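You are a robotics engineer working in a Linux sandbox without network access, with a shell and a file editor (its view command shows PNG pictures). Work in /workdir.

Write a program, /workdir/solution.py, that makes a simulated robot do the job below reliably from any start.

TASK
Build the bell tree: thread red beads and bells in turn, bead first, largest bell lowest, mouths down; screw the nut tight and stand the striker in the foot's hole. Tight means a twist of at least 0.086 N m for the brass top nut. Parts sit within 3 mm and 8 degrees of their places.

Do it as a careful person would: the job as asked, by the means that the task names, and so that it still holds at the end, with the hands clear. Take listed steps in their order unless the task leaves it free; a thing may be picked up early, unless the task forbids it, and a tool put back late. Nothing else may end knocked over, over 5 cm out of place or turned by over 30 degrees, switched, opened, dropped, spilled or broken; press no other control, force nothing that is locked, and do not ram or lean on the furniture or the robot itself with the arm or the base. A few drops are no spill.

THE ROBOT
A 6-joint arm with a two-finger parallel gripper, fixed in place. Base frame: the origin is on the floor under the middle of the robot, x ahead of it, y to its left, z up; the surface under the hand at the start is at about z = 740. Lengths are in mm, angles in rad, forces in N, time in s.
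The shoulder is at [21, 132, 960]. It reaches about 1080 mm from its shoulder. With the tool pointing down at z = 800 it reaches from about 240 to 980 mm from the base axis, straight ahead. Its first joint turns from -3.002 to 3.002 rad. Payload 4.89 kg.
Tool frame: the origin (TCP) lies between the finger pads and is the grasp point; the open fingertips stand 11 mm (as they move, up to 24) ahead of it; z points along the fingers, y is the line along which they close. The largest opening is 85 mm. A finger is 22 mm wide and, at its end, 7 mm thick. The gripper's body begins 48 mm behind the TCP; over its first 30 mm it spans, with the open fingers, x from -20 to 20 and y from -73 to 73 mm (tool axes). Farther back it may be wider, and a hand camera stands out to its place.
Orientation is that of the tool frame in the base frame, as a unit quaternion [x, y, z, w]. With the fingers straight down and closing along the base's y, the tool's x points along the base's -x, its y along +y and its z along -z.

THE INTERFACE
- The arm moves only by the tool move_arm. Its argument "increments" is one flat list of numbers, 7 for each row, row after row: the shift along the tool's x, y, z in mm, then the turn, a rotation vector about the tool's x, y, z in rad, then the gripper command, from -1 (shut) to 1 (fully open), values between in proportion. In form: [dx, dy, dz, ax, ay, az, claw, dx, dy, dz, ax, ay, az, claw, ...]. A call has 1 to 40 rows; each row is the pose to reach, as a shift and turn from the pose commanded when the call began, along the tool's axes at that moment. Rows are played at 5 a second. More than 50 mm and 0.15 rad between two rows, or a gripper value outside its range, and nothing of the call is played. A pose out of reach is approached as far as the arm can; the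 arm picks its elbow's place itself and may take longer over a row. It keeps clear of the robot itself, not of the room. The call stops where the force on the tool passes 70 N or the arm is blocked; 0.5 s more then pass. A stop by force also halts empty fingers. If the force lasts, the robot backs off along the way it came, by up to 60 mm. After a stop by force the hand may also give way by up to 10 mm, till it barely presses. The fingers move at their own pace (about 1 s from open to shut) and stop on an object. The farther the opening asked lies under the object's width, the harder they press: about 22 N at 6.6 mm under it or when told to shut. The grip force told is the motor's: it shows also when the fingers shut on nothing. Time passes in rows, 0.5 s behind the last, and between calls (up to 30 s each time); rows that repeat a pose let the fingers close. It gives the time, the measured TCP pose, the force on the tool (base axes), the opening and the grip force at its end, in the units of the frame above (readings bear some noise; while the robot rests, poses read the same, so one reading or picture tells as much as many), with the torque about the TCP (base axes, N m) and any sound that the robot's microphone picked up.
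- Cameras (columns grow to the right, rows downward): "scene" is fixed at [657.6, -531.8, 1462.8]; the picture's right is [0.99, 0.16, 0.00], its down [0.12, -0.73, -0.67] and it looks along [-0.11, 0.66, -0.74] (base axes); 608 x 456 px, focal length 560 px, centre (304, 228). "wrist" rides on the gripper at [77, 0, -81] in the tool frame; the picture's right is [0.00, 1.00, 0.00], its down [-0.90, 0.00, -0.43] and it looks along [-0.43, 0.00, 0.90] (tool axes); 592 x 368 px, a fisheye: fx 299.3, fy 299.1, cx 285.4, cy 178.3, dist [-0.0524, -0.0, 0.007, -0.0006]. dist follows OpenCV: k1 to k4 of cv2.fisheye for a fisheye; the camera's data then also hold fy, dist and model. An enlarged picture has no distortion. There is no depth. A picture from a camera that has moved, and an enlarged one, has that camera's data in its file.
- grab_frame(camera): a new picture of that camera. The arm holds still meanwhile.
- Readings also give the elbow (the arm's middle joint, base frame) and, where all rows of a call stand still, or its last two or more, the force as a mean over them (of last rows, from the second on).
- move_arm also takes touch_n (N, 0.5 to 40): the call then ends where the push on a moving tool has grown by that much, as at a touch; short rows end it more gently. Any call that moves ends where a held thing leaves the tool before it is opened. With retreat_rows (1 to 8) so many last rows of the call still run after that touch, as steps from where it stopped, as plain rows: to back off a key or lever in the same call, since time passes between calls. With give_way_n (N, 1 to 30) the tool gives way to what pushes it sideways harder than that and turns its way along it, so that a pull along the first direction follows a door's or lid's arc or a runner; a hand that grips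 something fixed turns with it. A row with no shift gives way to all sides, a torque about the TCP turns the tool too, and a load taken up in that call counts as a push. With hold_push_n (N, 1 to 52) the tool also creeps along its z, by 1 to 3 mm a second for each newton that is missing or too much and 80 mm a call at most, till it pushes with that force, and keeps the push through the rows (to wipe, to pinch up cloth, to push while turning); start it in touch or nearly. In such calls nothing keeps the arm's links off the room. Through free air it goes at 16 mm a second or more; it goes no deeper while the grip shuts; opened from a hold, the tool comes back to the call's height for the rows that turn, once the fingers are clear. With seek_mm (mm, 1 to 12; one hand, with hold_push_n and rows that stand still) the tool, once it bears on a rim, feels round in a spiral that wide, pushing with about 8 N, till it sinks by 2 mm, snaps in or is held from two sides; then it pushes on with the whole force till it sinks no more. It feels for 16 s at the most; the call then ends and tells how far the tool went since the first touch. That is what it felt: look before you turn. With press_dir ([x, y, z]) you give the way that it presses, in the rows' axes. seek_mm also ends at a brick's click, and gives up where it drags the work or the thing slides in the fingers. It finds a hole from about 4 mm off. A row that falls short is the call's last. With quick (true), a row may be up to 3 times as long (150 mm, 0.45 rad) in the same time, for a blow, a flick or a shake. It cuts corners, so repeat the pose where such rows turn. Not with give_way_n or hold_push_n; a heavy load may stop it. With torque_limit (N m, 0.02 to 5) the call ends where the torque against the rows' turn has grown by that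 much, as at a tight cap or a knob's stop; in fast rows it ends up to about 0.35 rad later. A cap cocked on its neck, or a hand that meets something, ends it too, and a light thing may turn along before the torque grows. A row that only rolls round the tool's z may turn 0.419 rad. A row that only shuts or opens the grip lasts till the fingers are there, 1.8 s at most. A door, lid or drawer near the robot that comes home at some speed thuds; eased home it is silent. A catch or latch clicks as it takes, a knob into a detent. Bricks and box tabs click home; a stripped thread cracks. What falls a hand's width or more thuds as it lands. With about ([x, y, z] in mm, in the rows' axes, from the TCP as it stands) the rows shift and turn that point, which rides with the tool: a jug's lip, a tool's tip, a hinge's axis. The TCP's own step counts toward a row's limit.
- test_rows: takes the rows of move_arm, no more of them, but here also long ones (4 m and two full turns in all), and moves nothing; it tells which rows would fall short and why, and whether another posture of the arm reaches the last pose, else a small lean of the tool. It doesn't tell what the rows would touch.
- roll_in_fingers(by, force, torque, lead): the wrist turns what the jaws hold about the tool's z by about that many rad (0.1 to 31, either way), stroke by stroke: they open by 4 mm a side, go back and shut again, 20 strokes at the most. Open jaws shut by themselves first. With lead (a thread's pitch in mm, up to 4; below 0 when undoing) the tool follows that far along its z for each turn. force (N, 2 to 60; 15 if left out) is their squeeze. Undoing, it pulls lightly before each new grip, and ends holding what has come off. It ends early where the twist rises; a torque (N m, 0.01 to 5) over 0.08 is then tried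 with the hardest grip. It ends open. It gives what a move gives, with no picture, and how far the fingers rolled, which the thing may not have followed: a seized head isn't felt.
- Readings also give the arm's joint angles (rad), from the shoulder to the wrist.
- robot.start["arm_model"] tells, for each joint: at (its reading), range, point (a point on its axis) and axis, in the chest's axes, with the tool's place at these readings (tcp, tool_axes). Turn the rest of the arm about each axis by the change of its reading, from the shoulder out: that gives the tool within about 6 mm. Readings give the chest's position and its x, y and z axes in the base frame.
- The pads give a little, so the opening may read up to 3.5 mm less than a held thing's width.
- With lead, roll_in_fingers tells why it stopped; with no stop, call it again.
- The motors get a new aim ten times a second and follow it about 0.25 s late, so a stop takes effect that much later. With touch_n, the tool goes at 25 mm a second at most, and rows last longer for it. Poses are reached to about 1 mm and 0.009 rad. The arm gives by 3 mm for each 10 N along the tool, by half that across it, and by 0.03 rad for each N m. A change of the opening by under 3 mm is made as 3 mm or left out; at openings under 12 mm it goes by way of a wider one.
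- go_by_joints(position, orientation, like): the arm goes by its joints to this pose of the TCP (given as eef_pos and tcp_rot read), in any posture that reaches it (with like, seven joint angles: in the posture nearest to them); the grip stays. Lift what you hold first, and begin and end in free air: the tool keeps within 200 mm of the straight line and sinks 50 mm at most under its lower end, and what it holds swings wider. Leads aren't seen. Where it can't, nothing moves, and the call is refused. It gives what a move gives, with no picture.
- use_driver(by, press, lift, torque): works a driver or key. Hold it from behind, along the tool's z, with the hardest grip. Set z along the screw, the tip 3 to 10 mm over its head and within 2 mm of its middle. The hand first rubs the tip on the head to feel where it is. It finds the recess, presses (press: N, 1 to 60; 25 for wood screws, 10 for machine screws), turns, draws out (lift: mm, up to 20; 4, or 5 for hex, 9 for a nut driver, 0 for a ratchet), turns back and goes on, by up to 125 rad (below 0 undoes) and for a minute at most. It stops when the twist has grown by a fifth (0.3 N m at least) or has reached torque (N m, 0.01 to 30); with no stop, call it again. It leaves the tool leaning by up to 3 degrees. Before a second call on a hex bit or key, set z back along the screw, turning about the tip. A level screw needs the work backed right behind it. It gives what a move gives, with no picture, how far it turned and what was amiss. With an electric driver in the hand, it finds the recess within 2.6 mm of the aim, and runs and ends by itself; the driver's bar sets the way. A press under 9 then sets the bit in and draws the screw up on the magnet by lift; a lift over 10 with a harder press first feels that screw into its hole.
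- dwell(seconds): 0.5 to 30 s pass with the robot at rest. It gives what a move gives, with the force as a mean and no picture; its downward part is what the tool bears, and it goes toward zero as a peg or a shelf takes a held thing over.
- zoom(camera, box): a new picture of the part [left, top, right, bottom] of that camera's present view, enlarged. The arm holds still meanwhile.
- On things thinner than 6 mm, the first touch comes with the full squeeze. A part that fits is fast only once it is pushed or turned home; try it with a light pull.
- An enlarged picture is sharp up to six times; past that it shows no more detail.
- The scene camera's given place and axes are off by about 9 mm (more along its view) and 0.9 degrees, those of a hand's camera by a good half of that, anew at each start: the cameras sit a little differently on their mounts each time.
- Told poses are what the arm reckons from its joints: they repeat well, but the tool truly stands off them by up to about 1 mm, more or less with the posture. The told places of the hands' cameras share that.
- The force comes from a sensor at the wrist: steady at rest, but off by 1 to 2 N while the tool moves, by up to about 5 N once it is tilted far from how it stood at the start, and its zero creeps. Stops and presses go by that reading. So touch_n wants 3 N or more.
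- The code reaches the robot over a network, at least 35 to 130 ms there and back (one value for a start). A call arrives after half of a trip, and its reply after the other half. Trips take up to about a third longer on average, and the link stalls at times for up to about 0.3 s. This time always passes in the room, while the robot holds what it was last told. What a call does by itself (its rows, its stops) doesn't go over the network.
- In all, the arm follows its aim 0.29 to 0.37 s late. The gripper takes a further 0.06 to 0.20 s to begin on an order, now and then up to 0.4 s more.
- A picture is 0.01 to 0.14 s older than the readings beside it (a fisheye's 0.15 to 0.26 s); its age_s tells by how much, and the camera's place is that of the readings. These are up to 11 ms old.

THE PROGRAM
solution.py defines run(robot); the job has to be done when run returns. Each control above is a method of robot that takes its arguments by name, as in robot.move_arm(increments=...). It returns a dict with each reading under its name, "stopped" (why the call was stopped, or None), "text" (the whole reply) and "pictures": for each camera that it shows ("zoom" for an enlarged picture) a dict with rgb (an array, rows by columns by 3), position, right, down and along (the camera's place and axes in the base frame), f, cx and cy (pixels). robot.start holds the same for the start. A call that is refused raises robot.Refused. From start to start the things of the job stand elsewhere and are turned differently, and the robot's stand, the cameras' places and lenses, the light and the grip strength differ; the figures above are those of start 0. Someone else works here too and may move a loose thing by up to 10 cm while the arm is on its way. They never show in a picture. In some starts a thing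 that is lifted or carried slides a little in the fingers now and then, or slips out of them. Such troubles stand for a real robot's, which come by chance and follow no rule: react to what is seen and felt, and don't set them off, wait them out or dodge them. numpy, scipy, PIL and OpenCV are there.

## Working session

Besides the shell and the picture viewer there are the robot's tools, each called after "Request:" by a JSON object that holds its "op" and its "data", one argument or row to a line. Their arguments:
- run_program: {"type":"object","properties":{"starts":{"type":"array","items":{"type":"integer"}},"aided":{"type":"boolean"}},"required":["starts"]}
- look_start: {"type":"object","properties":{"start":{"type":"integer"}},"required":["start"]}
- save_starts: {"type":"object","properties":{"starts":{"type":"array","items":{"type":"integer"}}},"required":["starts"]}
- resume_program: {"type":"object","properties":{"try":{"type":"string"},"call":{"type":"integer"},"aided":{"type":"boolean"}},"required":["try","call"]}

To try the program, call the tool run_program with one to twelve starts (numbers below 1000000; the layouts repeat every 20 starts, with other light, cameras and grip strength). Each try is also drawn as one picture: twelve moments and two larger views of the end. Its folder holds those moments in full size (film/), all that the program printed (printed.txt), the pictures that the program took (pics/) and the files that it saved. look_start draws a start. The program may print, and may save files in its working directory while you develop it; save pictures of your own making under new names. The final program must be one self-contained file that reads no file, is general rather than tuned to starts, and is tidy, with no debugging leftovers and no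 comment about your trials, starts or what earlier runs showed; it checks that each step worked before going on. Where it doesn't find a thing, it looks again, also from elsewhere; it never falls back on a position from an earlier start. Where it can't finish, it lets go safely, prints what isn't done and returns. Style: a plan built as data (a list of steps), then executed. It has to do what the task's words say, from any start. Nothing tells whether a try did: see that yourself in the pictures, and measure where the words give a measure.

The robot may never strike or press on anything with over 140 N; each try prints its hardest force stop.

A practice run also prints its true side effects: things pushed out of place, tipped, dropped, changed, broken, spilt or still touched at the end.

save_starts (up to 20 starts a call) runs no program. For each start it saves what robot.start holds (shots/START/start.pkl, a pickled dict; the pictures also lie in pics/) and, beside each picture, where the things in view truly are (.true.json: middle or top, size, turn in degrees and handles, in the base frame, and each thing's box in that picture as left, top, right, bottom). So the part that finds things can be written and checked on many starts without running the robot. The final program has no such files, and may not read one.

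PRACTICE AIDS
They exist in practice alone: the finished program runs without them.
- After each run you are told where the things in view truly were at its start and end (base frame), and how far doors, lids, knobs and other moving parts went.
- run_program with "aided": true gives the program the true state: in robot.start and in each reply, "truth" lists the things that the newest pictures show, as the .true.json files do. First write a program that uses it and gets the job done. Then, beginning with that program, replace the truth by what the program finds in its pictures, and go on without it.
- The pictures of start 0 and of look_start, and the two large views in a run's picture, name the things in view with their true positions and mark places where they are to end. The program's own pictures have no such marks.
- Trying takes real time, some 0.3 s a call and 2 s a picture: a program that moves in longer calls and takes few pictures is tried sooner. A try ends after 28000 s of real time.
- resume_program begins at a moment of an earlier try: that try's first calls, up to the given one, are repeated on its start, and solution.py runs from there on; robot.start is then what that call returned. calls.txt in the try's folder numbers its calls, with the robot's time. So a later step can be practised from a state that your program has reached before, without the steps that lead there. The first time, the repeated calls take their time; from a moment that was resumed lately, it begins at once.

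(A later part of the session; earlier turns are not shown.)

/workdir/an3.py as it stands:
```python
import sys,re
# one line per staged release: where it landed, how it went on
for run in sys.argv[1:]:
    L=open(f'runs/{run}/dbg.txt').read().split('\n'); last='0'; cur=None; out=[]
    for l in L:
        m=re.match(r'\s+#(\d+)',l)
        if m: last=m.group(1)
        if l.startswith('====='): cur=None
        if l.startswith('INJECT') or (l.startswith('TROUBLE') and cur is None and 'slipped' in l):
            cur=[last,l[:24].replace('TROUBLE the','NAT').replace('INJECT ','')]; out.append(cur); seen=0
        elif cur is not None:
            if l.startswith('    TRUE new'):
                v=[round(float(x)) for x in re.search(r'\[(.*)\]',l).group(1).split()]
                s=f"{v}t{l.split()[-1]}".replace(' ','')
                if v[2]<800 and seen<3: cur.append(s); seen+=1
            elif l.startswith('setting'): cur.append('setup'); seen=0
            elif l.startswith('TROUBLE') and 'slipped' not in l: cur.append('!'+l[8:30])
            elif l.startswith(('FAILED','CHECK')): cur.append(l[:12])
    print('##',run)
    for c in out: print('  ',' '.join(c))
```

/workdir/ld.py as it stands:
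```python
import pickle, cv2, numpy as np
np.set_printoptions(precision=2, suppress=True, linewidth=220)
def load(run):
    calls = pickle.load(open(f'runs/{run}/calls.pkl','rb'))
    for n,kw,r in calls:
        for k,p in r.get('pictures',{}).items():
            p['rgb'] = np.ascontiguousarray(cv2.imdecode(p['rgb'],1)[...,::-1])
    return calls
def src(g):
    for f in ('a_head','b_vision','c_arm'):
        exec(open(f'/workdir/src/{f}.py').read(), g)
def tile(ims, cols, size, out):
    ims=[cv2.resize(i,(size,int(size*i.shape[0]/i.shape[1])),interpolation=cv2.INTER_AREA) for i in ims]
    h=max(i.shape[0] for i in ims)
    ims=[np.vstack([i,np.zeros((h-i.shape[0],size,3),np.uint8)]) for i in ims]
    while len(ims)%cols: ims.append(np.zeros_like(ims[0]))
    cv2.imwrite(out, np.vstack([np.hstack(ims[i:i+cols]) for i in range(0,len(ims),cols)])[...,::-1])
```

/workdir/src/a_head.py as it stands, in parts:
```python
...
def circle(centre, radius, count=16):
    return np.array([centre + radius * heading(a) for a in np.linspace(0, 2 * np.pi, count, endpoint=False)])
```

Request:
{"op": "run_program", "data": {
  "starts": [70,75,76,77,78,79],
  "aided": true
}}

```text
start 70: the program ran to its end; ended at 950 s after 732 calls; force stops 0; side effects: none; picture: runs/026_start70/film.png
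truly, at the start (base frame, mm): bell tree stand middle [633.0, -38.0, 838.0], turned -89.0 degrees; red spacer bead middle [609.0, -178.0, 768.0], turned -96.0 degrees; largest chime bell middle [616.0, 197.0, 768.0], turned -89.0 degrees; red spacer bead middle [602.0, -243.0, 768.0], turned -96.0 degrees; large chime bell middle [705.0, 108.0, 768.0], turned -89.0 degrees; red spacer bead middle [596.0, -308.0, 768.0], turned -96.0 degrees; broad chime bell middle [529.0, 106.0, 768.0], turned -89.0 degrees; red spacer bead middle [544.0, -172.0, 768.0], turned -96.0 degrees; narrow chime bell middle [704.0, 198.0, 768.0], turned -89.0 degrees; red spacer bead middle [538.0, -237.0, 768.0], turned -96.0 degrees; little chime bell middle [528.0, 196.0, 768.0], turned -89.0 degrees; red spacer bead middle [532.0, -301.0, 768.0], turned -96.0 degrees; smallest chime bell middle [617.0, 107.0, 768.0], turned -89.0 degrees; wooden striker middle [666.0, -294.0, 791.0], turned -96.0 degrees; brass top nut middle [674.0, -205.0, 767.0], turned -96.0 degrees; bead board middle [602.0, -243.0, 752.0], turned -96.0 degrees
truly, at the end (base frame, mm): bell tree stand middle [633.0, -37.0, 838.0], turned -89.0 degrees; largest chime bell middle [633.0, -37.0, 783.0], turned -84.0 degrees; large chime bell middle [633.0, -37.0, 810.0], turned -92.0 degrees; broad chime bell middle [633.0, -37.0, 837.0], turned -83.0 degrees; narrow chime bell middle [633.0, -37.0, 863.0], turned -87.0 degrees; little chime bell middle [633.0, -37.0, 890.0], turned -86.0 degrees; smallest chime bell middle [632.0, -37.0, 917.0], turned 59.0 degrees; wooden striker middle [666.0, -294.0, 791.0], turned -96.0 degrees; brass top nut middle [618.0, 223.0, 768.0], turned -36.0 degrees; bell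 board middle [616.0, 152.0, 749.0], turned -89.0 degrees
While trying to thread the large bell: the large bell slipped out of the fingers.
While trying to thread the little bell: the little bell slipped out of the fingers.
While trying to thread the smallest bell: the smallest bell slipped out of the fingers.
While trying to screw the nut tight: the nut slipped out of the fingers.
While trying to screw the nut tight: the fingers met something.
While trying to screw the nut tight: the fingers didn't close on the nut.
While trying to screw the nut tight: the fingers didn't close on the nut.
While trying to screw the nut tight: the nut slipped out of the fingers.
While trying to screw the nut tight: the nut slipped out of the fingers.
FAILED screw the nut tight

start 75: the program ran to its end; ended at 894 s after 710 calls; force stops 0; side effects: none; picture: runs/026_start75/film.png
truly, at the start (base frame, mm): bell tree stand middle [760.0, 11.0, 838.0], turned -83.0 degrees; red spacer bead middle [741.0, -143.0, 768.0], turned -90.0 degrees; largest chime bell middle [758.0, 250.0, 768.0], turned -90.0 degrees; red spacer bead middle [741.0, -208.0, 768.0], turned -90.0 degrees; large chime bell middle [846.0, 160.0, 768.0], turned -90.0 degrees; red spacer bead middle [741.0, -273.0, 768.0], turned -90.0 degrees; broad chime bell middle [670.0, 160.0, 768.0], turned -90.0 degrees; red spacer bead middle [676.0, -143.0, 768.0], turned -90.0 degrees; narrow chime bell middle [846.0, 250.0, 768.0], turned -90.0 degrees; red spacer bead middle [676.0, -208.0, 768.0], turned -90.0 degrees; little chime bell middle [670.0, 250.0, 768.0], turned -90.0 degrees; red spacer bead middle [676.0, -273.0, 768.0], turned -90.0 degrees; smallest chime bell middle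 [758.0, 160.0, 768.0], turned -90.0 degrees; wooden striker middle [809.0, -253.0, 791.0], turned -90.0 degrees; brass top nut middle [809.0, -163.0, 767.0], turned -90.0 degrees; bell board middle [758.0, 205.0, 749.0], turned -90.0 degrees
truly, at the end (base frame, mm): bell tree stand middle [760.0, 11.0, 838.0], turned -83.0 degrees; largest chime bell middle [761.0, 11.0, 783.0], turned -95.0 degrees; red spacer bead middle [759.0, 11.0, 803.0], turned -69.0 degrees; large chime bell middle [793.0, 16.0, 792.0], turned -92.0 degrees; red spacer bead middle [741.0, -273.0, 768.0], turned -90.0 degrees; broad chime bell middle [670.0, 160.0, 768.0], turned -90.0 degrees; red spacer bead middle [726.0, -188.0, 767.0], turned 101.0 degrees; narrow chime bell middle [846.0, 250.0, 768.0], turned -90.0 degrees; red spacer bead middle [676.0, -208.0, 768.0], turned -90.0 degrees; little chime bell middle [670.0, 250.0, 768.0], turned -90.0 degrees; red spacer bead middle [676.0, -273.0, 768.0], turned -90.0 degrees; smallest chime bell middle [758.0, 160.0, 768.0], turned -90.0 degrees; wooden striker middle [809.0, -253.0, 791.0], turned -90.0 degrees; brass top nut middle [809.0, -163.0, 767.0], turned -90.0 degrees
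While trying to thread the bead: the bead slipped out of the fingers.
While trying to thread the large bell: the large bell slipped out of the fingers.
While trying to thread the large bell: no large bell is found.
While trying to thread the large bell: no large bell is found.
While trying to thread the large bell: no large bell is found.
While trying to thread the large bell: no large bell is found.
While trying to thread the large bell: no large bell is found.
FAILED thread the large bell

start 76: the program ran to its end; ended at 1118 s after 759 calls; force stops 0; side effects: none; picture: runs/026_start76/film.png
truly, at the start (base frame, mm): bell tree stand middle [688.0, 14.0, 838.0], turned -94.0 degrees; red spacer bead middle [687.0, -122.0, 768.0], turned -87.0 degrees; largest chime bell middle [697.0, 248.0, 768.0], turned -93.0 degrees; red spacer bead middle [690.0, -187.0, 768.0], turned -87.0 degrees; large chime bell middle [780.0, 153.0, 768.0], turned -93.0 degrees; red spacer bead middle [694.0, -252.0, 768.0], turned -87.0 degrees; broad chime bell middle [604.0, 163.0, 768.0], turned -93.0 degrees; red spacer bead middle [622.0, -126.0, 768.0], turned -87.0 degrees; narrow chime bell middle [785.0, 243.0, 768.0], turned -93.0 degrees; red spacer bead middle [625.0, -191.0, 768.0], turned -87.0 degrees; little chime bell middle [610.0, 253.0, 768.0], turned -93.0 degrees; red spacer bead middle [629.0, -256.0, 768.0], turned -87.0 degrees; smallest chime bell middle [692.0, 158.0, 768.0], turned -93.0 degrees; wooden striker middle [760.0, -229.0, 791.0], turned -87.0 degrees; brass top nut middle [756.0, -139.0, 767.0], turned -87.0 degrees; bead board middle [690.0, -187.0, 752.0], turned -87.0 degrees
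truly, at the end (base frame, mm): bell tree stand middle [688.0, 14.0, 838.0], turned -95.0 degrees; largest chime bell middle [688.0, 14.0, 783.0], turned -98.0 degrees; large chime bell middle [688.0, 14.0, 810.0], turned -98.0 degrees; broad chime bell middle [688.0, 14.0, 837.0], turned -97.0 degrees; narrow chime bell middle [688.0, 14.0, 864.0], turned -100.0 degrees; little chime bell middle [688.0, 14.0, 891.0], turned -49.0 degrees; smallest chime bell middle [688.0, 14.0, 917.0], turned -107.0 degrees; wooden striker middle [685.0, -36.0, 794.0], turned -1.0 degrees; brass top nut middle [688.0, 14.0, 936.0], turned -120.0 degrees; bell board middle [695.0, 203.0, 749.0], turned -93.0 degrees; bead board middle [690.0, -187.0, 752.0], turned -87.0 degrees
While trying to thread the bead: the bead slipped out of the fingers.
While trying to thread the broad bell: the broad bell slipped out of the fingers.
While trying to thread the narrow bell: the narrow bell slipped out of the fingers.
While trying to thread the little bell: the little bell slipped out of the fingers.
While trying to thread the little bell: the fingers met something.
While trying to thread the little bell: the fingers met something.
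While trying to thread the smallest bell: the smallest bell slipped out of the fingers.
While trying to screw the nut tight: the fingers didn't close on the nut.
built

start 77: the program ran to its end; ended at 2172 s after 1734 calls; force stops 0; side effects: none; picture: runs/026_start77/film.png
truly, at the start (base frame, mm): bell tree stand middle [694.0, 122.0, 838.0], turned -91.0 degrees; red spacer bead middle [707.0, -30.0, 768.0], turned -95.0 degrees; largest chime bell middle [719.0, 355.0, 768.0], turned -92.0 degrees; red spacer bead middle [701.0, -95.0, 768.0], turned -95.0 degrees; large chime bell middle [803.0, 262.0, 768.0], turned -92.0 degrees; red spacer bead middle [695.0, -160.0, 768.0], turned -95.0 degrees; broad chime bell middle [627.0, 269.0, 768.0], turned -92.0 degrees; red spacer bead middle [642.0, -24.0, 768.0], turned -95.0 degrees; narrow chime bell middle [806.0, 351.0, 768.0], turned -92.0 degrees; red spacer bead middle [636.0, -89.0, 768.0], turned -95.0 degrees; little chime bell middle [631.0, 359.0, 768.0], turned -92.0 degrees; red spacer bead middle [630.0, -154.0, 768.0], turned -95.0 degrees; smallest chime bell middle [715.0, 265.0, 768.0], turned -92.0 degrees; wooden striker middle [764.0, -146.0, 791.0], turned -95.0 degrees; brass top nut middle [773.0, -56.0, 767.0], turned -95.0 degrees
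truly, at the end (base frame, mm): bell tree stand middle [693.0, 122.0, 838.0], turned -91.0 degrees; largest chime bell middle [693.0, 122.0, 783.0], turned -86.0 degrees; large chime bell middle [693.0, 122.0, 810.0], turned 123.0 degrees; broad chime bell middle [693.0, 122.0, 837.0], turned -90.0 degrees; narrow chime bell middle [693.0, 121.0, 864.0], turned -90.0 degrees; little chime bell middle [693.0, 122.0, 891.0], turned -94.0 degrees; smallest chime bell middle [693.0, 122.0, 917.0], turned -95.0 degrees; wooden striker middle [764.0, -141.0, 791.0], turned -94.0 degrees; brass top nut middle [693.0, 122.0, 936.0], turned -135.0 degrees
truly, parts that move: large keepsake box lid turns from 0 (shut) to 102 (open) degrees: 102 at the start, 102 to 102 on the way, 102 at the end
While trying to thread the large bell: the large bell slipped out of the fingers.
While trying to thread the large bell: the fingers met something.
While trying to thread the bead: the bead slipped out of the fingers.
While trying to thread the bead: the bead doesn't go into its place.
While trying to thread the broad bell: the broad bell slipped out of the fingers.
While trying to thread the bead: the bead slipped out of the fingers.
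While trying to stand the striker in the foot's hole: no striker is found.
While trying to stand the striker in the foot's hole: no striker is found.
While trying to stand the striker in the foot's hole: no striker is found.
While trying to stand the striker in the foot's hole: no striker is found.
While trying to stand the striker in the foot's hole: no striker is found.
While trying to stand the striker in the foot's hole: no striker is found.
FAILED stand the striker in the foot's hole

start 78: the program ran to its end; ended at 449 s after 399 calls; force stops 5, the hardest at 77 N; side effects: none; picture: runs/026_start78/film.png
truly, at the start (base frame, mm): bell tree stand middle [694.0, 20.0, 838.0], turned -83.0 degrees; red spacer bead middle [698.0, -125.0, 768.0], turned -90.0 degrees; largest chime bell middle [708.0, 250.0, 768.0], turned -90.0 degrees; red spacer bead middle [698.0, -190.0, 768.0], turned -90.0 degrees; large chime bell middle [796.0, 160.0, 768.0], turned -90.0 degrees; red spacer bead middle [698.0, -255.0, 768.0], turned -90.0 degrees; broad chime bell middle [620.0, 160.0, 768.0], turned -90.0 degrees; red spacer bead middle [633.0, -125.0, 768.0], turned -90.0 degrees; narrow chime bell middle [796.0, 250.0, 768.0], turned -90.0 degrees; red spacer bead middle [633.0, -190.0, 768.0], turned -90.0 degrees; little chime bell middle [620.0, 250.0, 768.0], turned -90.0 degrees; red spacer bead middle [633.0, -255.0, 768.0], turned -90.0 degrees; smallest chime bell middle [708.0, 160.0, 768.0], turned -90.0 degrees; wooden striker middle [766.0, -235.0, 791.0], turned -90.0 degrees; brass top nut middle [766.0, -145.0, 767.0], turned -90.0 degrees; bell board middle [708.0, 205.0, 749.0], turned -90.0 degrees
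truly, at the end (base frame, mm): bell tree stand middle [694.0, 20.0, 838.0], turned -83.0 degrees; largest chime bell middle [694.0, 20.0, 783.0], turned -90.0 degrees; large chime bell middle [694.0, 20.0, 810.0], turned -94.0 degrees; red spacer bead middle [698.0, -255.0, 768.0], turned -90.0 degrees; broad chime bell middle [620.0, 160.0, 768.0], turned -90.0 degrees; red spacer bead middle [1088.0, 109.0, 749.0], turned 151.0 degrees; narrow chime bell middle [796.0, 250.0, 768.0], turned -90.0 degrees; red spacer bead middle [705.0, -23.0, 776.0], turned -95.0 degrees; red spacer bead middle [633.0, -255.0, 768.0], turned -90.0 degrees; smallest chime bell middle [708.0, 160.0, 768.0], turned -90.0 degrees; wooden striker middle [766.0, -235.0, 791.0], turned -90.0 degrees; brass top nut middle [766.0, -145.0, 767.0], turned -90.0 degrees; bead board middle [698.0, -190.0, 752.0], turned -90.0 degrees; bell board middle [708.0, 205.0, 749.0], turned -90.0 degrees
While trying to thread the bead: the bead slipped out of the fingers.
While trying to thread the large bell: the large bell slipped out of the fingers.
While trying to thread the bead: the bead slipped out of the fingers.
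While trying to thread the bead: a move was stopped in row 1: the force on the tool passed its limit at 74 N (the readings are from after the stop); the commanded pose is now the measured one.
While trying to thread the bead: a move was stopped in row 1: the force on the tool passed its limit at 77 N (the readings are from after the stop); the commanded pose is now the measured one.
While trying to thread the bead: a move was stopped in row 1: the force on the tool passed its limit at 76 N (the readings are from after the stop); the commanded pose is now the measured one.
While trying to thread the bead: a move was stopped in row 1: the force on the tool passed its limit at 77 N (the readings are from after the stop); the commanded pose is now the measured one.
While trying to thread the bead: a move was stopped in row 1: the force on the tool passed its limit at 75 N (the readings are from after the stop); the commanded pose is now the measured one.
FAILED thread the bead

start 79: the program ran to its end; ended at 929 s after 597 calls; force stops 0; side effects: none; picture: runs/026_start79/film.png
truly, at the start (base frame, mm): bell tree stand middle [579.0, 62.0, 838.0], turned -81.0 degrees; red spacer bead middle [598.0, -75.0, 768.0], turned -90.0 degrees; largest chime bell middle [608.0, 300.0, 768.0], turned -90.0 degrees; red spacer bead middle [598.0, -140.0, 768.0], turned -90.0 degrees; large chime bell middle [696.0, 210.0, 768.0], turned -90.0 degrees; red spacer bead middle [598.0, -205.0, 768.0], turned -90.0 degrees; broad chime bell middle [520.0, 210.0, 768.0], turned -90.0 degrees; red spacer bead middle [533.0, -75.0, 768.0], turned -90.0 degrees; narrow chime bell middle [696.0, 300.0, 768.0], turned -90.0 degrees; red spacer bead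 middle [533.0, -140.0, 768.0], turned -90.0 degrees; little chime bell middle [520.0, 300.0, 768.0], turned -90.0 degrees; red spacer bead middle [533.0, -205.0, 768.0], turned -90.0 degrees; smallest chime bell middle [608.0, 210.0, 768.0], turned -90.0 degrees; wooden striker middle [666.0, -185.0, 791.0], turned -90.0 degrees; brass top nut middle [666.0, -95.0, 767.0], turned -90.0 degrees; yellow baby t-shirt middle [386.0, -607.0, 772.0], its own corners (two of the hem, then the upper outer ends) [[351.0, -552.0, 742.0], [365.0, -591.0, 742.0], [337.0, -686.0, 744.0], [479.0, -570.0, 741.0]], the middle of its top edge [432.0, -686.0, 749.0], 25% lying open
truly, at the end (base frame, mm): bell tree stand middle [579.0, 62.0, 838.0], turned -81.0 degrees; largest chime bell middle [579.0, 62.0, 783.0], turned -109.0 degrees; large chime bell middle [579.0, 62.0, 810.0], turned -97.0 degrees; broad chime bell middle [578.0, 62.0, 837.0], turned -96.0 degrees; narrow chime bell middle [578.0, 62.0, 864.0], turned -100.0 degrees; little chime bell middle [578.0, 63.0, 891.0], turned -93.0 degrees; smallest chime bell middle [578.0, 62.0, 917.0], turned -98.0 degrees; wooden striker middle [587.0, 13.0, 794.0], turned 170.0 degrees; brass top nut middle [579.0, 62.0, 936.0], turned 168.0 degrees; bead board middle [598.0, -140.0, 752.0], turned -90.0 degrees; bell board middle [608.0, 255.0, 749.0], turned -90.0 degrees
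While trying to thread the bead: the bead slipped out of the fingers.
While trying to thread the largest bell: the largest bell slipped out of the fingers.
While trying to thread the narrow bell: the narrow bell slipped out of the fingers.
While trying to thread the smallest bell: the smallest bell slipped out of the fingers.
While trying to stand the striker in the foot's hole: the striker slipped out of the fingers.
built
```

```bash
cd /workdir; python3 an3.py 026_start70 026_start75 026_start76 026_start77 026_start78 026_start79; n=$(grep -n "passed its limit" runs/026_start78/dbg.txt | head -1 | cut -d: -f1); sed -n "$((n-45)),$((n+30))p" runs/026_start78/dbg.txt | cut -c1-200
```

```text
## 026_start70
   158 large bell [698,80,768]t0
   363 NAT little bell 
   455 smallest bell [789,-31,753]t120 [764,-11,752]t128 [771,-9,752]t128 setup [618,206,768]t0
   547 NAT nut slipped 
   549 nut !the fingers met someth setup [613,196,767]t90 [608,210,767]t90 !the fingers didn't clo [613,217,767]t90 !the fingers didn't clo setup [618,223,768]t90 FAILED
## 026_start75
   127 bead [727,-187,767]t90
   186 large bell [793,16,792]t47 !no large bell is found [930,-608,754]t0 !no large bell is found !no large bell is found !no large bell is found !no large bell is found FAILED
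## 026_start76
   117 bead
   227 broad bell [617,147,768]t0
   309 narrow bell [759,158,768]t0
   392 little bell [868,191,756]t115 [848,187,750]t180 !the fingers met someth !the fingers met someth setup [697,248,768]t180 setup [615,267,768]t0
   615 smallest bell [696,150,768]t0
## 026_start77
   151 large bell [738,134,779]t154 !the fingers met someth setup [714,350,768]t180 setup [808,244,768]t0
   302 bead [710,-19,768]t0 [694,-155,768]t0 [635,-85,768]t0 !the bead doesn't go in
   393 broad bell
   447 bead [663,-11,768]t0
## 026_start78
   129 bead [998,158,754]t114 [1088,109,749]t90
   189 large bell [765,123,768]t0
   243 bead [705,-24,776]t0 !a move was stopped in  !a move was stopped in  !a move was stopped in  !a move was stopped in  !a move was stopped in  FAILED
## 026_start79
   60 bead [605,11,776]t0 [578,62,776]t0
   116 largest bell [610,280,768]t0 [580,62,783]t0
   316 narrow bell [669,228,768]t0
   453 smallest bell
   542 striker [629,-165,765]t86 [587,13,794]t0
survey [724.3   21.8  757.78] [('bead', [706.0, -24.0, 766.0], 0.41)]
      #253 move_ 286.7 [634.7, 18.9, 985.3] F [-0.2, 0.0, 0.1] Mz 0.02 w 85.2 0.1  
      #254 dwell 287.7 [635.0, 19.0, 985.3] F [0.3, 0.4, 0.0] Mz 0.01 w 85.2 0.0 {'seconds': 0.5} 
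      #255 zoom
track [-0.26 -0.    0.  ] 630
seated? bead None
  pose (np.float64(1.5), np.float64(0.10000000000000009), np.float64(3.0621658626046155), np.float64(17.332903064272315))
      #256 move_ 291.4 [705.5, -25.8, 984.8] F [-0.3, 0.1, -0.4] Mz 0.0 w 43.9 0.0  
      #257 move_ 292.5 [705.9, -25.8, 908.3] F [-0.6, 0.4, 0.2] Mz 0.0 w 43.9 0.0  
      #258 dwell 293.5 [705.8, -25.8, 908.0] F [-0.2, 0.5, 0.0] Mz 0.01 w 43.9 0.0 {'seconds': 0.5} 
      #259 zoom
survey [705.96 -23.66 757.78] [('bead', [706.0, -23.0, 766.0], 0.51)]
  look bead [705.66 -22.9  765.78] 0.51
  pose (np.float64(1.5), np.float64(0.10000000000000009), np.float64(3.0621658626046155), np.float64(17.332903064272315))
      #260 move_ 295.3 [706.7, -25.2, 848.1] F [-1.1, 0.7, 11.9] Mz 0.07 w 37.9 0.0  
      #261 dwell 296.3 [706.7, -25.2, 848.1] F [-1.6, 2.1, 12.3] Mz 0.05 w 37.9 0.0 {'seconds': 0.5} 
      #262 zoom
  look bead [705.55 -23.19 765.78] 0.5
not it bead [705.55 -23.19 765.78] 0.5
      #263 move_ 298.0 [704.9, -25.5, 981.0] F [-0.1, 0.5, -0.4] Mz 0.0 w 37.9 0.1  
      #264 move_ 301.2 [755.4, -21.2, 982.8] F [-0.3, 0.3, -0.1] Mz -0.01 w 85.2 0.1  
      #265 dwell 302.3 [755.4, -21.4, 983.0] F [-0.4, 0.3, -0.1] Mz -0.01 w 85.2 0.1 {'seconds': 0.5} 
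      #266 zoom
      #267 move_ 303.8 [701.8, 106.5, 985.0] F [-0.1, 0.3, 0.5] Mz -0.01 w 85.2 0.0  
      #268 dwell 304.9 [701.8, 106.4, 985.1] F [0.2, 0.3, 0.2] Mz -0.01 w 85.2 0.0 {'seconds': 0.5} 
      #269 zoom
      #270 move_ 306.4 [636.1, -25.2, 984.7] F [-0.3, 0.9, 0.1] Mz -0.01 w 85.2 0.1  
      #271 dwell 307.5 [636.1, -25.0, 984.8] F [0.0, 1.0, 0.2] Mz -0.01 w 85.2 0.1 {'seconds': 0.5} 
      #272 zoom
      #273 move_ 309.2 [708.3, -153.9, 984.8] F [-0.3, 0.8, 0.1] Mz 0.01 w 85.2 0.1  
      #274 dwell 310.3 [708.3, -153.8, 984.8] F [-0.1, 0.4, 0.0] Mz 0.0 w 85.2 0.1 {'seconds': 0.5} 
      #275 zoom
examined bead 4 (array([705.69, -23.11, 775.98]), array([ 0.04,  0.07, -1.  ]), np.float64(765.4889996734885), 0.34090202122502117)
  pose (np.float64(1.5), np.float64(0.10000000000000009), np.float64(3.0621658626046155), np.float64(17.332903064272315))
      #276 move_ 317.1 [705.5, -25.0, 985.2] F [0.0, 0.4, -0.5] Mz 0.0 w 44.4 0.0  
      #277 move_ 318.2 [705.6, -25.5, 908.0] F [0.2, 0.4, -0.2] Mz 0.02 w 44.4 0.0  
      #278 dwell 319.2 [705.6, -25.3, 908.0] F [-0.1, 0.4, -0.2] Mz 0.03 w 44.4 0.0 {'seconds': 0.5} 
      #279 zoom
survey [705.69 -23.11 757.78] [('bead', [706.0, -23.0, 766.0], 0.53)]
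  look bead [705.62 -23.2  765.78] 0.53
  pose (np.float64(1.5), np.float64(0.10000000000000009), np.float64(3.0621658626046155), np.float64(17.332903064272315))
      #280 move_ 320.8 [705.9, -25.4, 847.9] F [1.0, 2.3, 11.1] Mz 0.0 w 38.4 0.0  
      #281 dwell 321.8 [706.0, -25.3, 847.8] F [-0.5, 3.0, 12.0] Mz -0.01 w 38.4 0.0 {'seconds': 0.5} 
      #282 zoom
  look bead [705.63 -23.31 765.78] 0.49
      #283 move_ 323.1 [709.5, -23.4, 843.6] F [0.5, -0.6, -0.4] Mz 0.01 w 38.4 0.1  !! stopped in row 1: the force on the tool passed its limit at 74 N (the readings are from after the stop); the com
TROUBLE a move was stopped in row 1: the force on the tool passed its limit at 74 N (the readings are from after the stop); the commanded pose is now the measured one
      #284 grab_frame
      #285 grab_frame
      #286 dwell 324.3 [709.4, -23.9, 845.4] F [-0.7, -1.5, -1.4] Mz 0.02 w 38.4 0.2 {'seconds': 0.5} 
      #287 move_ 325.1 [709.4, -22.9, 876.6] F [-0.4, 0.1, -0.4] Mz -0.03 w 38.4 0.2  
      #288 move_ 326.4 [709.1, -23.0, 984.8] F [-0.3, 0.5, -0.8] Mz 0.0 w 38.4 0.0  
      #289 move_ 329.6 [634.7, 20.3, 985.1] F [0.8, 0.1, -0.1] Mz -0.01 w 85.2 0.0  
      #290 dwell 330.7 [634.8, 20.2, 985.1] F [0.5, 0.3, -0.2] Mz -0.01 w 85.2 0.1 {'seconds': 0.5} 
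      #291 zoom
track [0.16 0.05 0.  ] 624
seated? bead None
      #292 move_ 332.5 [756.5, -21.8, 984.7] F [0.0, 0.6, 0.6] Mz 0.0 w 85.2 0.1  
      #293 dwell 333.5 [756.2, -21.6, 984.3] F [-0.5, 0.3, 0.5] Mz 0.0 w 85.2 0.1 {'seconds': 0.5} 
      #294 zoom
      #295 move_ 335.1 [701.6, 107.0, 984.5] F [-0.5, 0.5, -0.1] Mz 0.0 w 85.2 0.1  
      #296 dwell 336.2 [701.7, 106.8, 984.6] F [-0.3, 0.1, -0.1] Mz 0.0 w 85.2 0.1 {'seconds': 0.5} 
      #297 zoom
      #298 move_ 337.7 [635.6, -25.0, 984.4] F [0.0, 1.2, -0.2] Mz -0.01 w 85.2 0.1  
      #299 dwell 338.8 [635.7, -24.8, 984.3] F [-0.2, 0.8, -0.3] Mz -0.01 w 85.2 0.0 {'seconds': 0.5} 
      #300 zoom
      #301 move_ 340.4 [709.8, -153.7, 984.8] F [-0.1, 0.0, 0.2] Mz 0.01 w 85.2 0.0  
      #302 dwell 341.4 [709.6, -153.3, 984.9] F [-0.3, 0.3, 0.2] Mz 0.01 w 85.2 0.0 {'seconds': 0.5} 
      #303 zoom
examined bead 4 (array([705.57, -23.04, 775.91]), array([-0.04, -0.07,  1.  ]), np.float64(765.4251476401092), 0.3546870453567711)
  pose (np.float64(1.5), np.float64(0.10000000000000009), np.float64(2.290387506978277), np.float64(16.561124708645977))
      #304 move_ 348.2 [705.6, -25.1, 984.5] F [-0.1, 0.3, -0.1] Mz 0.01 w 36.5 0.0  
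      #305 move_ 349.2 [705.7, -25.2, 907.3] F [-0.2, 0.5, 0.0] Mz 0.02 w 36.5 0.0  
      #306 dwell 350.3 [705.6, -25.3, 907.7] F [-0.3, 0.7, -0.1] Mz 0.01 w 36.5 0.1 {'seconds': 0.5} 
      #307 zoom
survey [705.57 -23.04 757.78] [('bead', [706.0, -23.0, 766.0], 0.52)]
```

```bash
cd /workdir && awk '/===== stand the striker/{f=1} f' runs/026_start77/dbg.txt | grep -v '^      #.*\(dwell\|move_\)' | cut -c1-220 | head -60; grep -n "striker" runs/026_start77/dbg.txt | cut -c1-260 | head -12
```

```text
===== stand the striker in the foot's hole
      #664 zoom
track [-0.11 -0.11  0.  ] 555
hole [690.91  72.48 764.88] 0.45 49.71
      #667 zoom
      #670 zoom
      #673 zoom
      #676 zoom
examined striker 3 (array([ 761.96, -140.37,  792.38]), array([ 0.04, -0.06,  1.  ]), np.float64(759.2091724589704), 0.23778966049386904)
  pose (np.float64(0.0), np.float64(0.30000000000000004), np.float64(6.0), np.float64(22.0))
      #679 zoom
survey [ 761.96 -140.37  756.88] [('striker', [764.0, -143.0, 742.0], 1.52)]
  look striker [ 763.96 -142.79  741.88] 1.52
  pose (np.float64(0.0), np.float64(0.30000000000000004), np.float64(6.0), np.float64(22.0))
      #682 zoom
  look striker [ 763.84 -142.74  741.88] 1.55
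      #685 zoom
not there striker 24
      #689 zoom
survey [ 763.84 -142.74  756.88] [('striker', [765.0, -143.0, 742.0], 1.38)]
  pose (np.float64(0.0), np.float64(0.30000000000000004), np.float64(6.0), np.float64(22.0))
      #692 zoom
survey [ 764.54 -142.63  756.88] [('striker', [764.0, -143.0, 742.0], 1.43)]
  look striker [ 763.96 -142.71  741.88] 1.43
  pose (np.float64(0.0), np.float64(0.30000000000000004), np.float64(6.0), np.float64(22.0))
      #695 zoom
  look striker [ 763.82 -142.69  741.88] 1.49
      #698 zoom
not there striker 24
      #702 zoom
survey [ 763.82 -142.69  756.88] [('striker', [764.0, -143.0, 742.0], 1.41)]
  pose (np.float64(0.0), np.float64(0.30000000000000004), np.float64(6.0), np.float64(22.0))
      #705 zoom
survey [ 764.35 -142.8   756.88] [('striker', [764.0, -143.0, 742.0], 1.44)]
  look striker [ 763.73 -142.83  741.88] 1.44
  pose (np.float64(0.0), np.float64(0.30000000000000004), np.float64(6.0), np.float64(22.0))
      #708 zoom
  look striker [ 763.67 -142.79  741.88] 1.48
      #711 zoom
not there striker 24
      #715 zoom
survey [ 763.67 -142.79  756.88] [('striker', [764.0, -143.0, 742.0], 1.25)]
      #716 grab_frame
      #719 zoom
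survey [ 768.98 -126.61  756.88] [('striker', [764.0, -143.0, 742.0], 1.28)]
      #722 zoom
survey [841.23 122.18 756.88] []
      #725 zoom
survey [766.23 252.09 756.88] []
      #728 zoom
survey [616.23 252.09 756.88] []
      #731 zoom
survey [541.23 122.18 756.88] []
      #734 zoom
survey [616.23  -7.72 756.88] []
      #737 zoom
survey [766.23  -7.72 756.88] []
      #740 zoom
      #743 zoom
      #746 zoom
52:survey [668.28 -88.77 756.88] [('bead', [629.0, -153.0, 757.0], 0.17), ('bead', [641.0, -22.0, 757.0], 0.17), ('bead', [694.0, -159.0, 757.0], 0.24), ('bead', [635.0, -88.0, 757.0], 0.2), ('bead', [700.0, -94.0, 757.0], 0.25), ('bead', [706.0, -28.0, 757.0]
546:    TRUE new wooden striker [ 764. -143.  791.] tilt 4
1042:survey [ 692.39 -151.69  756.88] [('bead', [693.0, -151.0, 757.0], 0.18), ('striker', [761.0, -138.0, 742.0], 1.18)]
1212:===== stand the striker in the foot's hole
1230:examined striker 3 (array([ 761.96, -140.37,  792.38]), array([ 0.04, -0.06,  1.  ]), np.float64(759.2091724589704), 0.23778966049386904)
1235:survey [ 761.96 -140.37  756.88] [('striker', [764.0, -143.0, 742.0], 1.52)]
1236:  look striker [ 763.96 -142.79  741.88] 1.52
1241:  look striker [ 763.84 -142.74  741.88] 1.55
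1245:not there striker 24
1250:survey [ 763.84 -142.74  756.88] [('striker', [765.0, -143.0, 742.0], 1.38)]
1255:survey [ 764.54 -142.63  756.88] [('striker', [764.0, -143.0, 742.0], 1.43)]
1256:  look striker [ 763.96 -142.71  741.88] 1.43
```

```bash
cd /workdir && cat > t5.py <<'EOF'
from ld import *
calls=load('026_start78')
ims=[]
for i in range(280,400):
    if i<len(calls) and calls[i][0]=='grab_frame' and 'scene' in calls[i][2]['pictures']:
        p=calls[i][2]['pictures']['scene']; 
        pos=np.array([700,0,900.])-p['position']; u=p['cx']+p['f']*(pos@p['right'])/(pos@p['along']); v=p['cy']+p['f']*(pos@p['down'])/(pos@p['along'])
        u,v=int(u),int(v); ims.append(cv2.resize(p['rgb'][max(v-130,0):v+110,max(u-120,0):u+120],None,fx=3,fy=3,interpolation=cv2.INTER_CUBIC)); print(i,p['position'])
tile(ims[:2],2,720,'m.png')
EOF
python3 t5.py; grep -n -B3 "passed its limit" runs/026_start78/dbg.txt | grep '#' | cut -c1-130; grep -E "^  pose" runs/026_start78/dbg.txt | tail -8
```

```text
284 [ 780.6 -544.1 1474.7]
312 [ 780.6 -544.1 1474.7]
340 [ 780.6 -544.1 1474.7]
368 [ 780.6 -544.1 1474.7]
396 [ 780.6 -544.1 1474.7]
475-      #281 dwell 321.8 [706.0, -25.3, 847.8] F [-0.5, 3.0, 12.0] Mz -0.01 w 38.4 0.0 {'seconds': 0.5} 
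476-      #282 zoom
478:      #283 move_ 323.1 [709.5, -23.4, 843.6] F [0.5, -0.6, -0.4] Mz 0.01 w 38.4 0.1  !! stopped in row 1: the force on the too
512-      #309 dwell 353.1 [706.4, -24.6, 848.2] F [-0.7, 4.4, 12.9] Mz -0.01 w 30.5 0.0 {'seconds': 0.5} 
513-      #310 zoom
515:      #311 move_ 354.4 [709.5, -23.5, 844.1] F [1.1, -1.3, -0.3] Mz -0.01 w 30.5 0.0  !! stopped in row 1: the force on the to
549-      #337 dwell 383.6 [706.8, -24.4, 848.3] F [-0.1, 3.8, 13.1] Mz -0.01 w 30.5 0.1 {'seconds': 0.5} 
550-      #338 zoom
552:      #339 move_ 384.8 [709.7, -23.4, 843.9] F [-1.5, -3.0, 1.6] Mz 0.15 w 30.5 0.1  !! stopped in row 1: the force on the too
586-      #365 dwell 414.1 [706.4, -23.6, 848.2] F [-0.3, 3.2, 12.0] Mz -0.01 w 30.0 0.1 {'seconds': 0.5} 
587-      #366 zoom
589:      #367 move_ 415.3 [709.8, -22.3, 843.8] F [-1.4, -3.5, 1.2] Mz 0.14 w 30.0 0.0  !! stopped in row 1: the force on the too
623-      #393 dwell 446.0 [706.6, -24.3, 848.0] F [-0.9, 3.8, 12.9] Mz 0.05 w 30.5 0.0 {'seconds': 0.5} 
624-      #394 zoom
626:      #395 move_ 447.3 [709.5, -23.0, 843.9] F [0.1, -2.8, -0.2] Mz 0.12 w 30.5 0.0  !! stopped in row 1: the force on the too
  pose (np.float64(1.5), np.float64(0.10000000000000009), np.float64(2.290387506978277), np.float64(16.561124708645977))
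  pose (np.float64(1.5), np.float64(0.10000000000000009), np.float64(2.290387506978277), np.float64(16.561124708645977))
  pose (np.float64(1.5), np.float64(0.10000000000000009), np.float64(2.290387506978277), np.float64(16.561124708645977))
  pose (np.float64(1.5), np.float64(0.10000000000000009), np.float64(2.290387506978277), np.float64(16.561124708645977))
  pose (np.float64(1.5), np.float64(0.10000000000000009), np.float64(2.2662832035583094), np.float64(16.53702040522601))
  pose (np.float64(1.6), np.float64(0.10000000000000009), np.float64(2.290387506978277), np.float64(16.46118798467699))
  pose (np.float64(1.6), np.float64(0.10000000000000009), np.float64(2.290387506978277), np.float64(16.46118798467699))
  pose (np.float64(1.5), np.float64(0.10000000000000009), np.float64(2.2319356649104947), np.float64(16.502672866578195))
```

View /workdir/m.png

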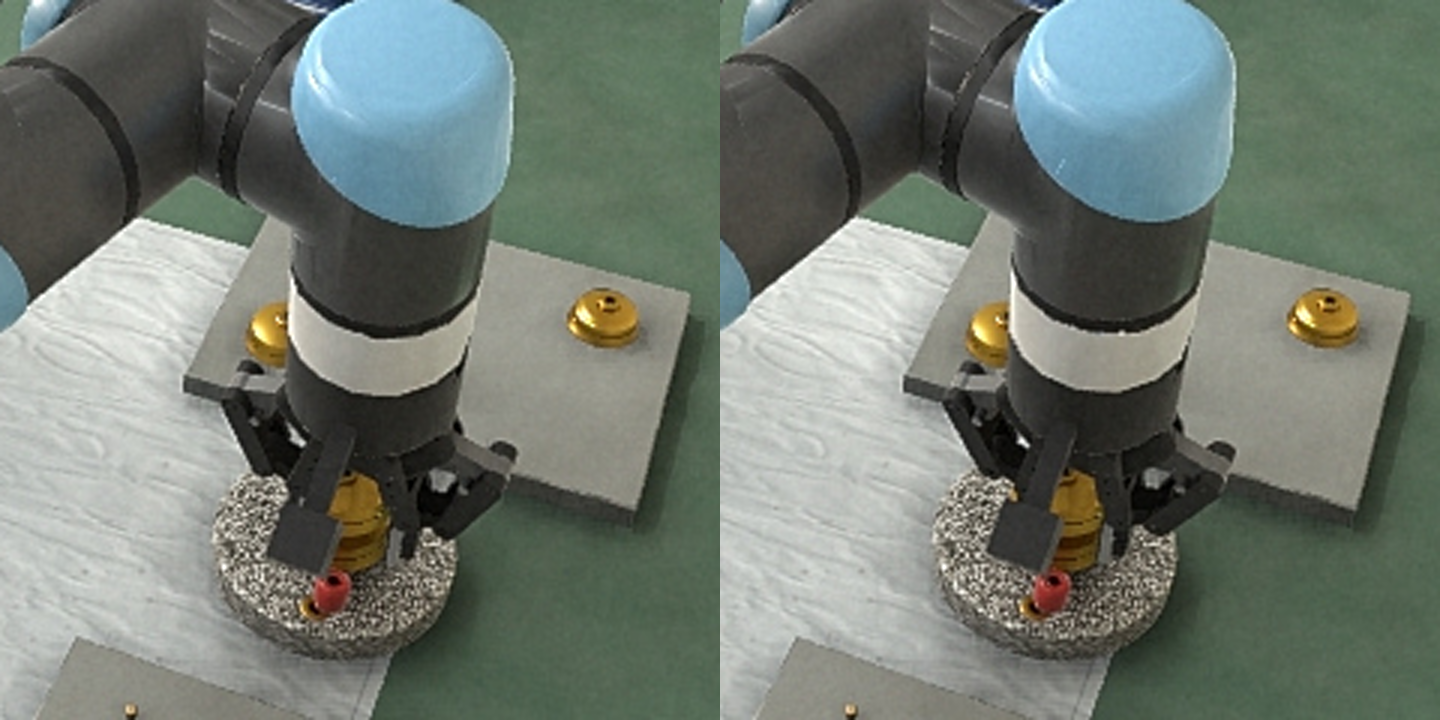

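```bash
cd /workdir && cat > t6.py <<'EOF'
from ld import *
from scipy.spatial.transform import Rotation
np.set_printoptions(precision=3,suppress=True)
calls=load('026_start78')
for a,b in ((278,281),(306,309),(334,337),(362,365),(390,393)):
    r0,r=calls[a][2],calls[b][2]
    F=np.array(r['contact_force'])-r0['contact_force']; M=np.array(r['moment'])-r0['moment']
    p=np.array(r['eef_pos']); R=Rotation.from_quat(r['tcp_rot']).as_matrix()
    r_perp=np.cross(F,M)/(F@F)*1000
    d=F/np.linalg.norm(F)
    q=p+r_perp+d*(937-p[2]-r_perp[2])/d[2]
    print(F,M,'line at z=937:',q,'tool',(q-p)@R,' rod tip in tool',(np.array([694,20,937])-p)@R, R[:,2])
EOF
python3 t6.py
```

```text
[-0.4  2.6 12.2] [ 0.3   0.1  -0.04] line at z=937: [694.403  18.227 937.   ] tool [-52.514  13.774 -83.895]  rod tip in tool [-54.256  14.256 -83.7  ] [ 0.002  0.11  -0.994]
[-0.4  3.7 13. ] [ 0.21  0.11 -0.02] line at z=937: [695.304  16.838 937.   ] tool [-50.348  12.679 -83.845]  rod tip in tool [-53.433  14.117 -83.51 ] [ 0.007  0.109 -0.994]
[ 0.1  3.6 13.2] [ 0.2   0.18 -0.04] line at z=937: [694.04   14.937 937.   ] tool [-48.024  14.251 -84.074]  rod tip in tool [-53.051  14.521 -83.532] [ 0.008  0.107 -0.994]
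[ 0.   3.4 11.8] [ 0.19  0.14 -0.04] line at z=937: [694.543  18.088 937.   ] tool [-51.605   9.635 -83.714]  rod tip in tool [-53.534  10.066 -83.504] [-0.009  0.107 -0.994]
[-0.5  3.5 12.4] [0.26 0.1  0.03] line at z=937: [695.952  21.932 937.   ] tool [-55.157  12.191 -83.552]  rod tip in tool [-53.156  14.059 -83.78 ] [ 0.009  0.109 -0.994]
```

```bash
cd /workdir && cat > t7.py <<'EOF'
from ld import *
from scipy.spatial.transform import Rotation
import glob
ims=[]
for run in ['026_start70','026_start75','026_start76','026_start77','026_start79','025_start64']:
    calls=load(run); last=None
    for i,c in enumerate(calls):
        if 'eef_pos' in c[2]: last=c[2]
        if c[0]=='grab_frame' and 'scene' in c[2]['pictures']:
            p=c[2]['pictures']['scene']; R=Rotation.from_quat(last['tcp_rot']).as_matrix(); P=np.array(last['eef_pos'])
            d=P-p['position']; d/=np.linalg.norm(d); dt=d@R
            if abs(dt[0])<0.12 or dt[0]>0.4:
                def px(q):
                    pos=P+R@q-p['position']; return np.array([p['cx']+p['f']*(pos@p['right'])/(pos@p['along']),p['cy']+p['f']*(pos@p['down'])/(pos@p['along'])])
                u,v=px(np.array([0,0,-70])).astype(int)
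                if u<70 or v<70 or u>530 or v>380: continue
                im=cv2.resize(p['rgb'][v-70:v+70,u-70:u+70],None,fx=4,fy=4,interpolation=cv2.INTER_CUBIC)
                q=((px(np.array([-52,13,-84]))-[u-70,v-70])*4).astype(int); cv2.circle(im,tuple(map(int,q)),4,(255,0,255),-1)
                ims.append((dt[0],im))
ims.sort(key=lambda t:-t[0]); print([round(t[0],2) for t in ims])
sel=ims[:3]+ims[-3:]
tile([t[1] for t in sel],3,500,'m.png')
EOF
python3 t7.py
```

```text
[np.float64(0.76), np.float64(0.11), np.float64(0.11), np.float64(0.1), np.float64(0.05), np.float64(-0.01), np.float64(-0.03), np.float64(-0.05), np.float64(-0.06), np.float64(-0.06), np.float64(-0.06), np.float64(-0.07), np.float64(-0.08), np.float64(-0.11), np.float64(-0.11)]
```

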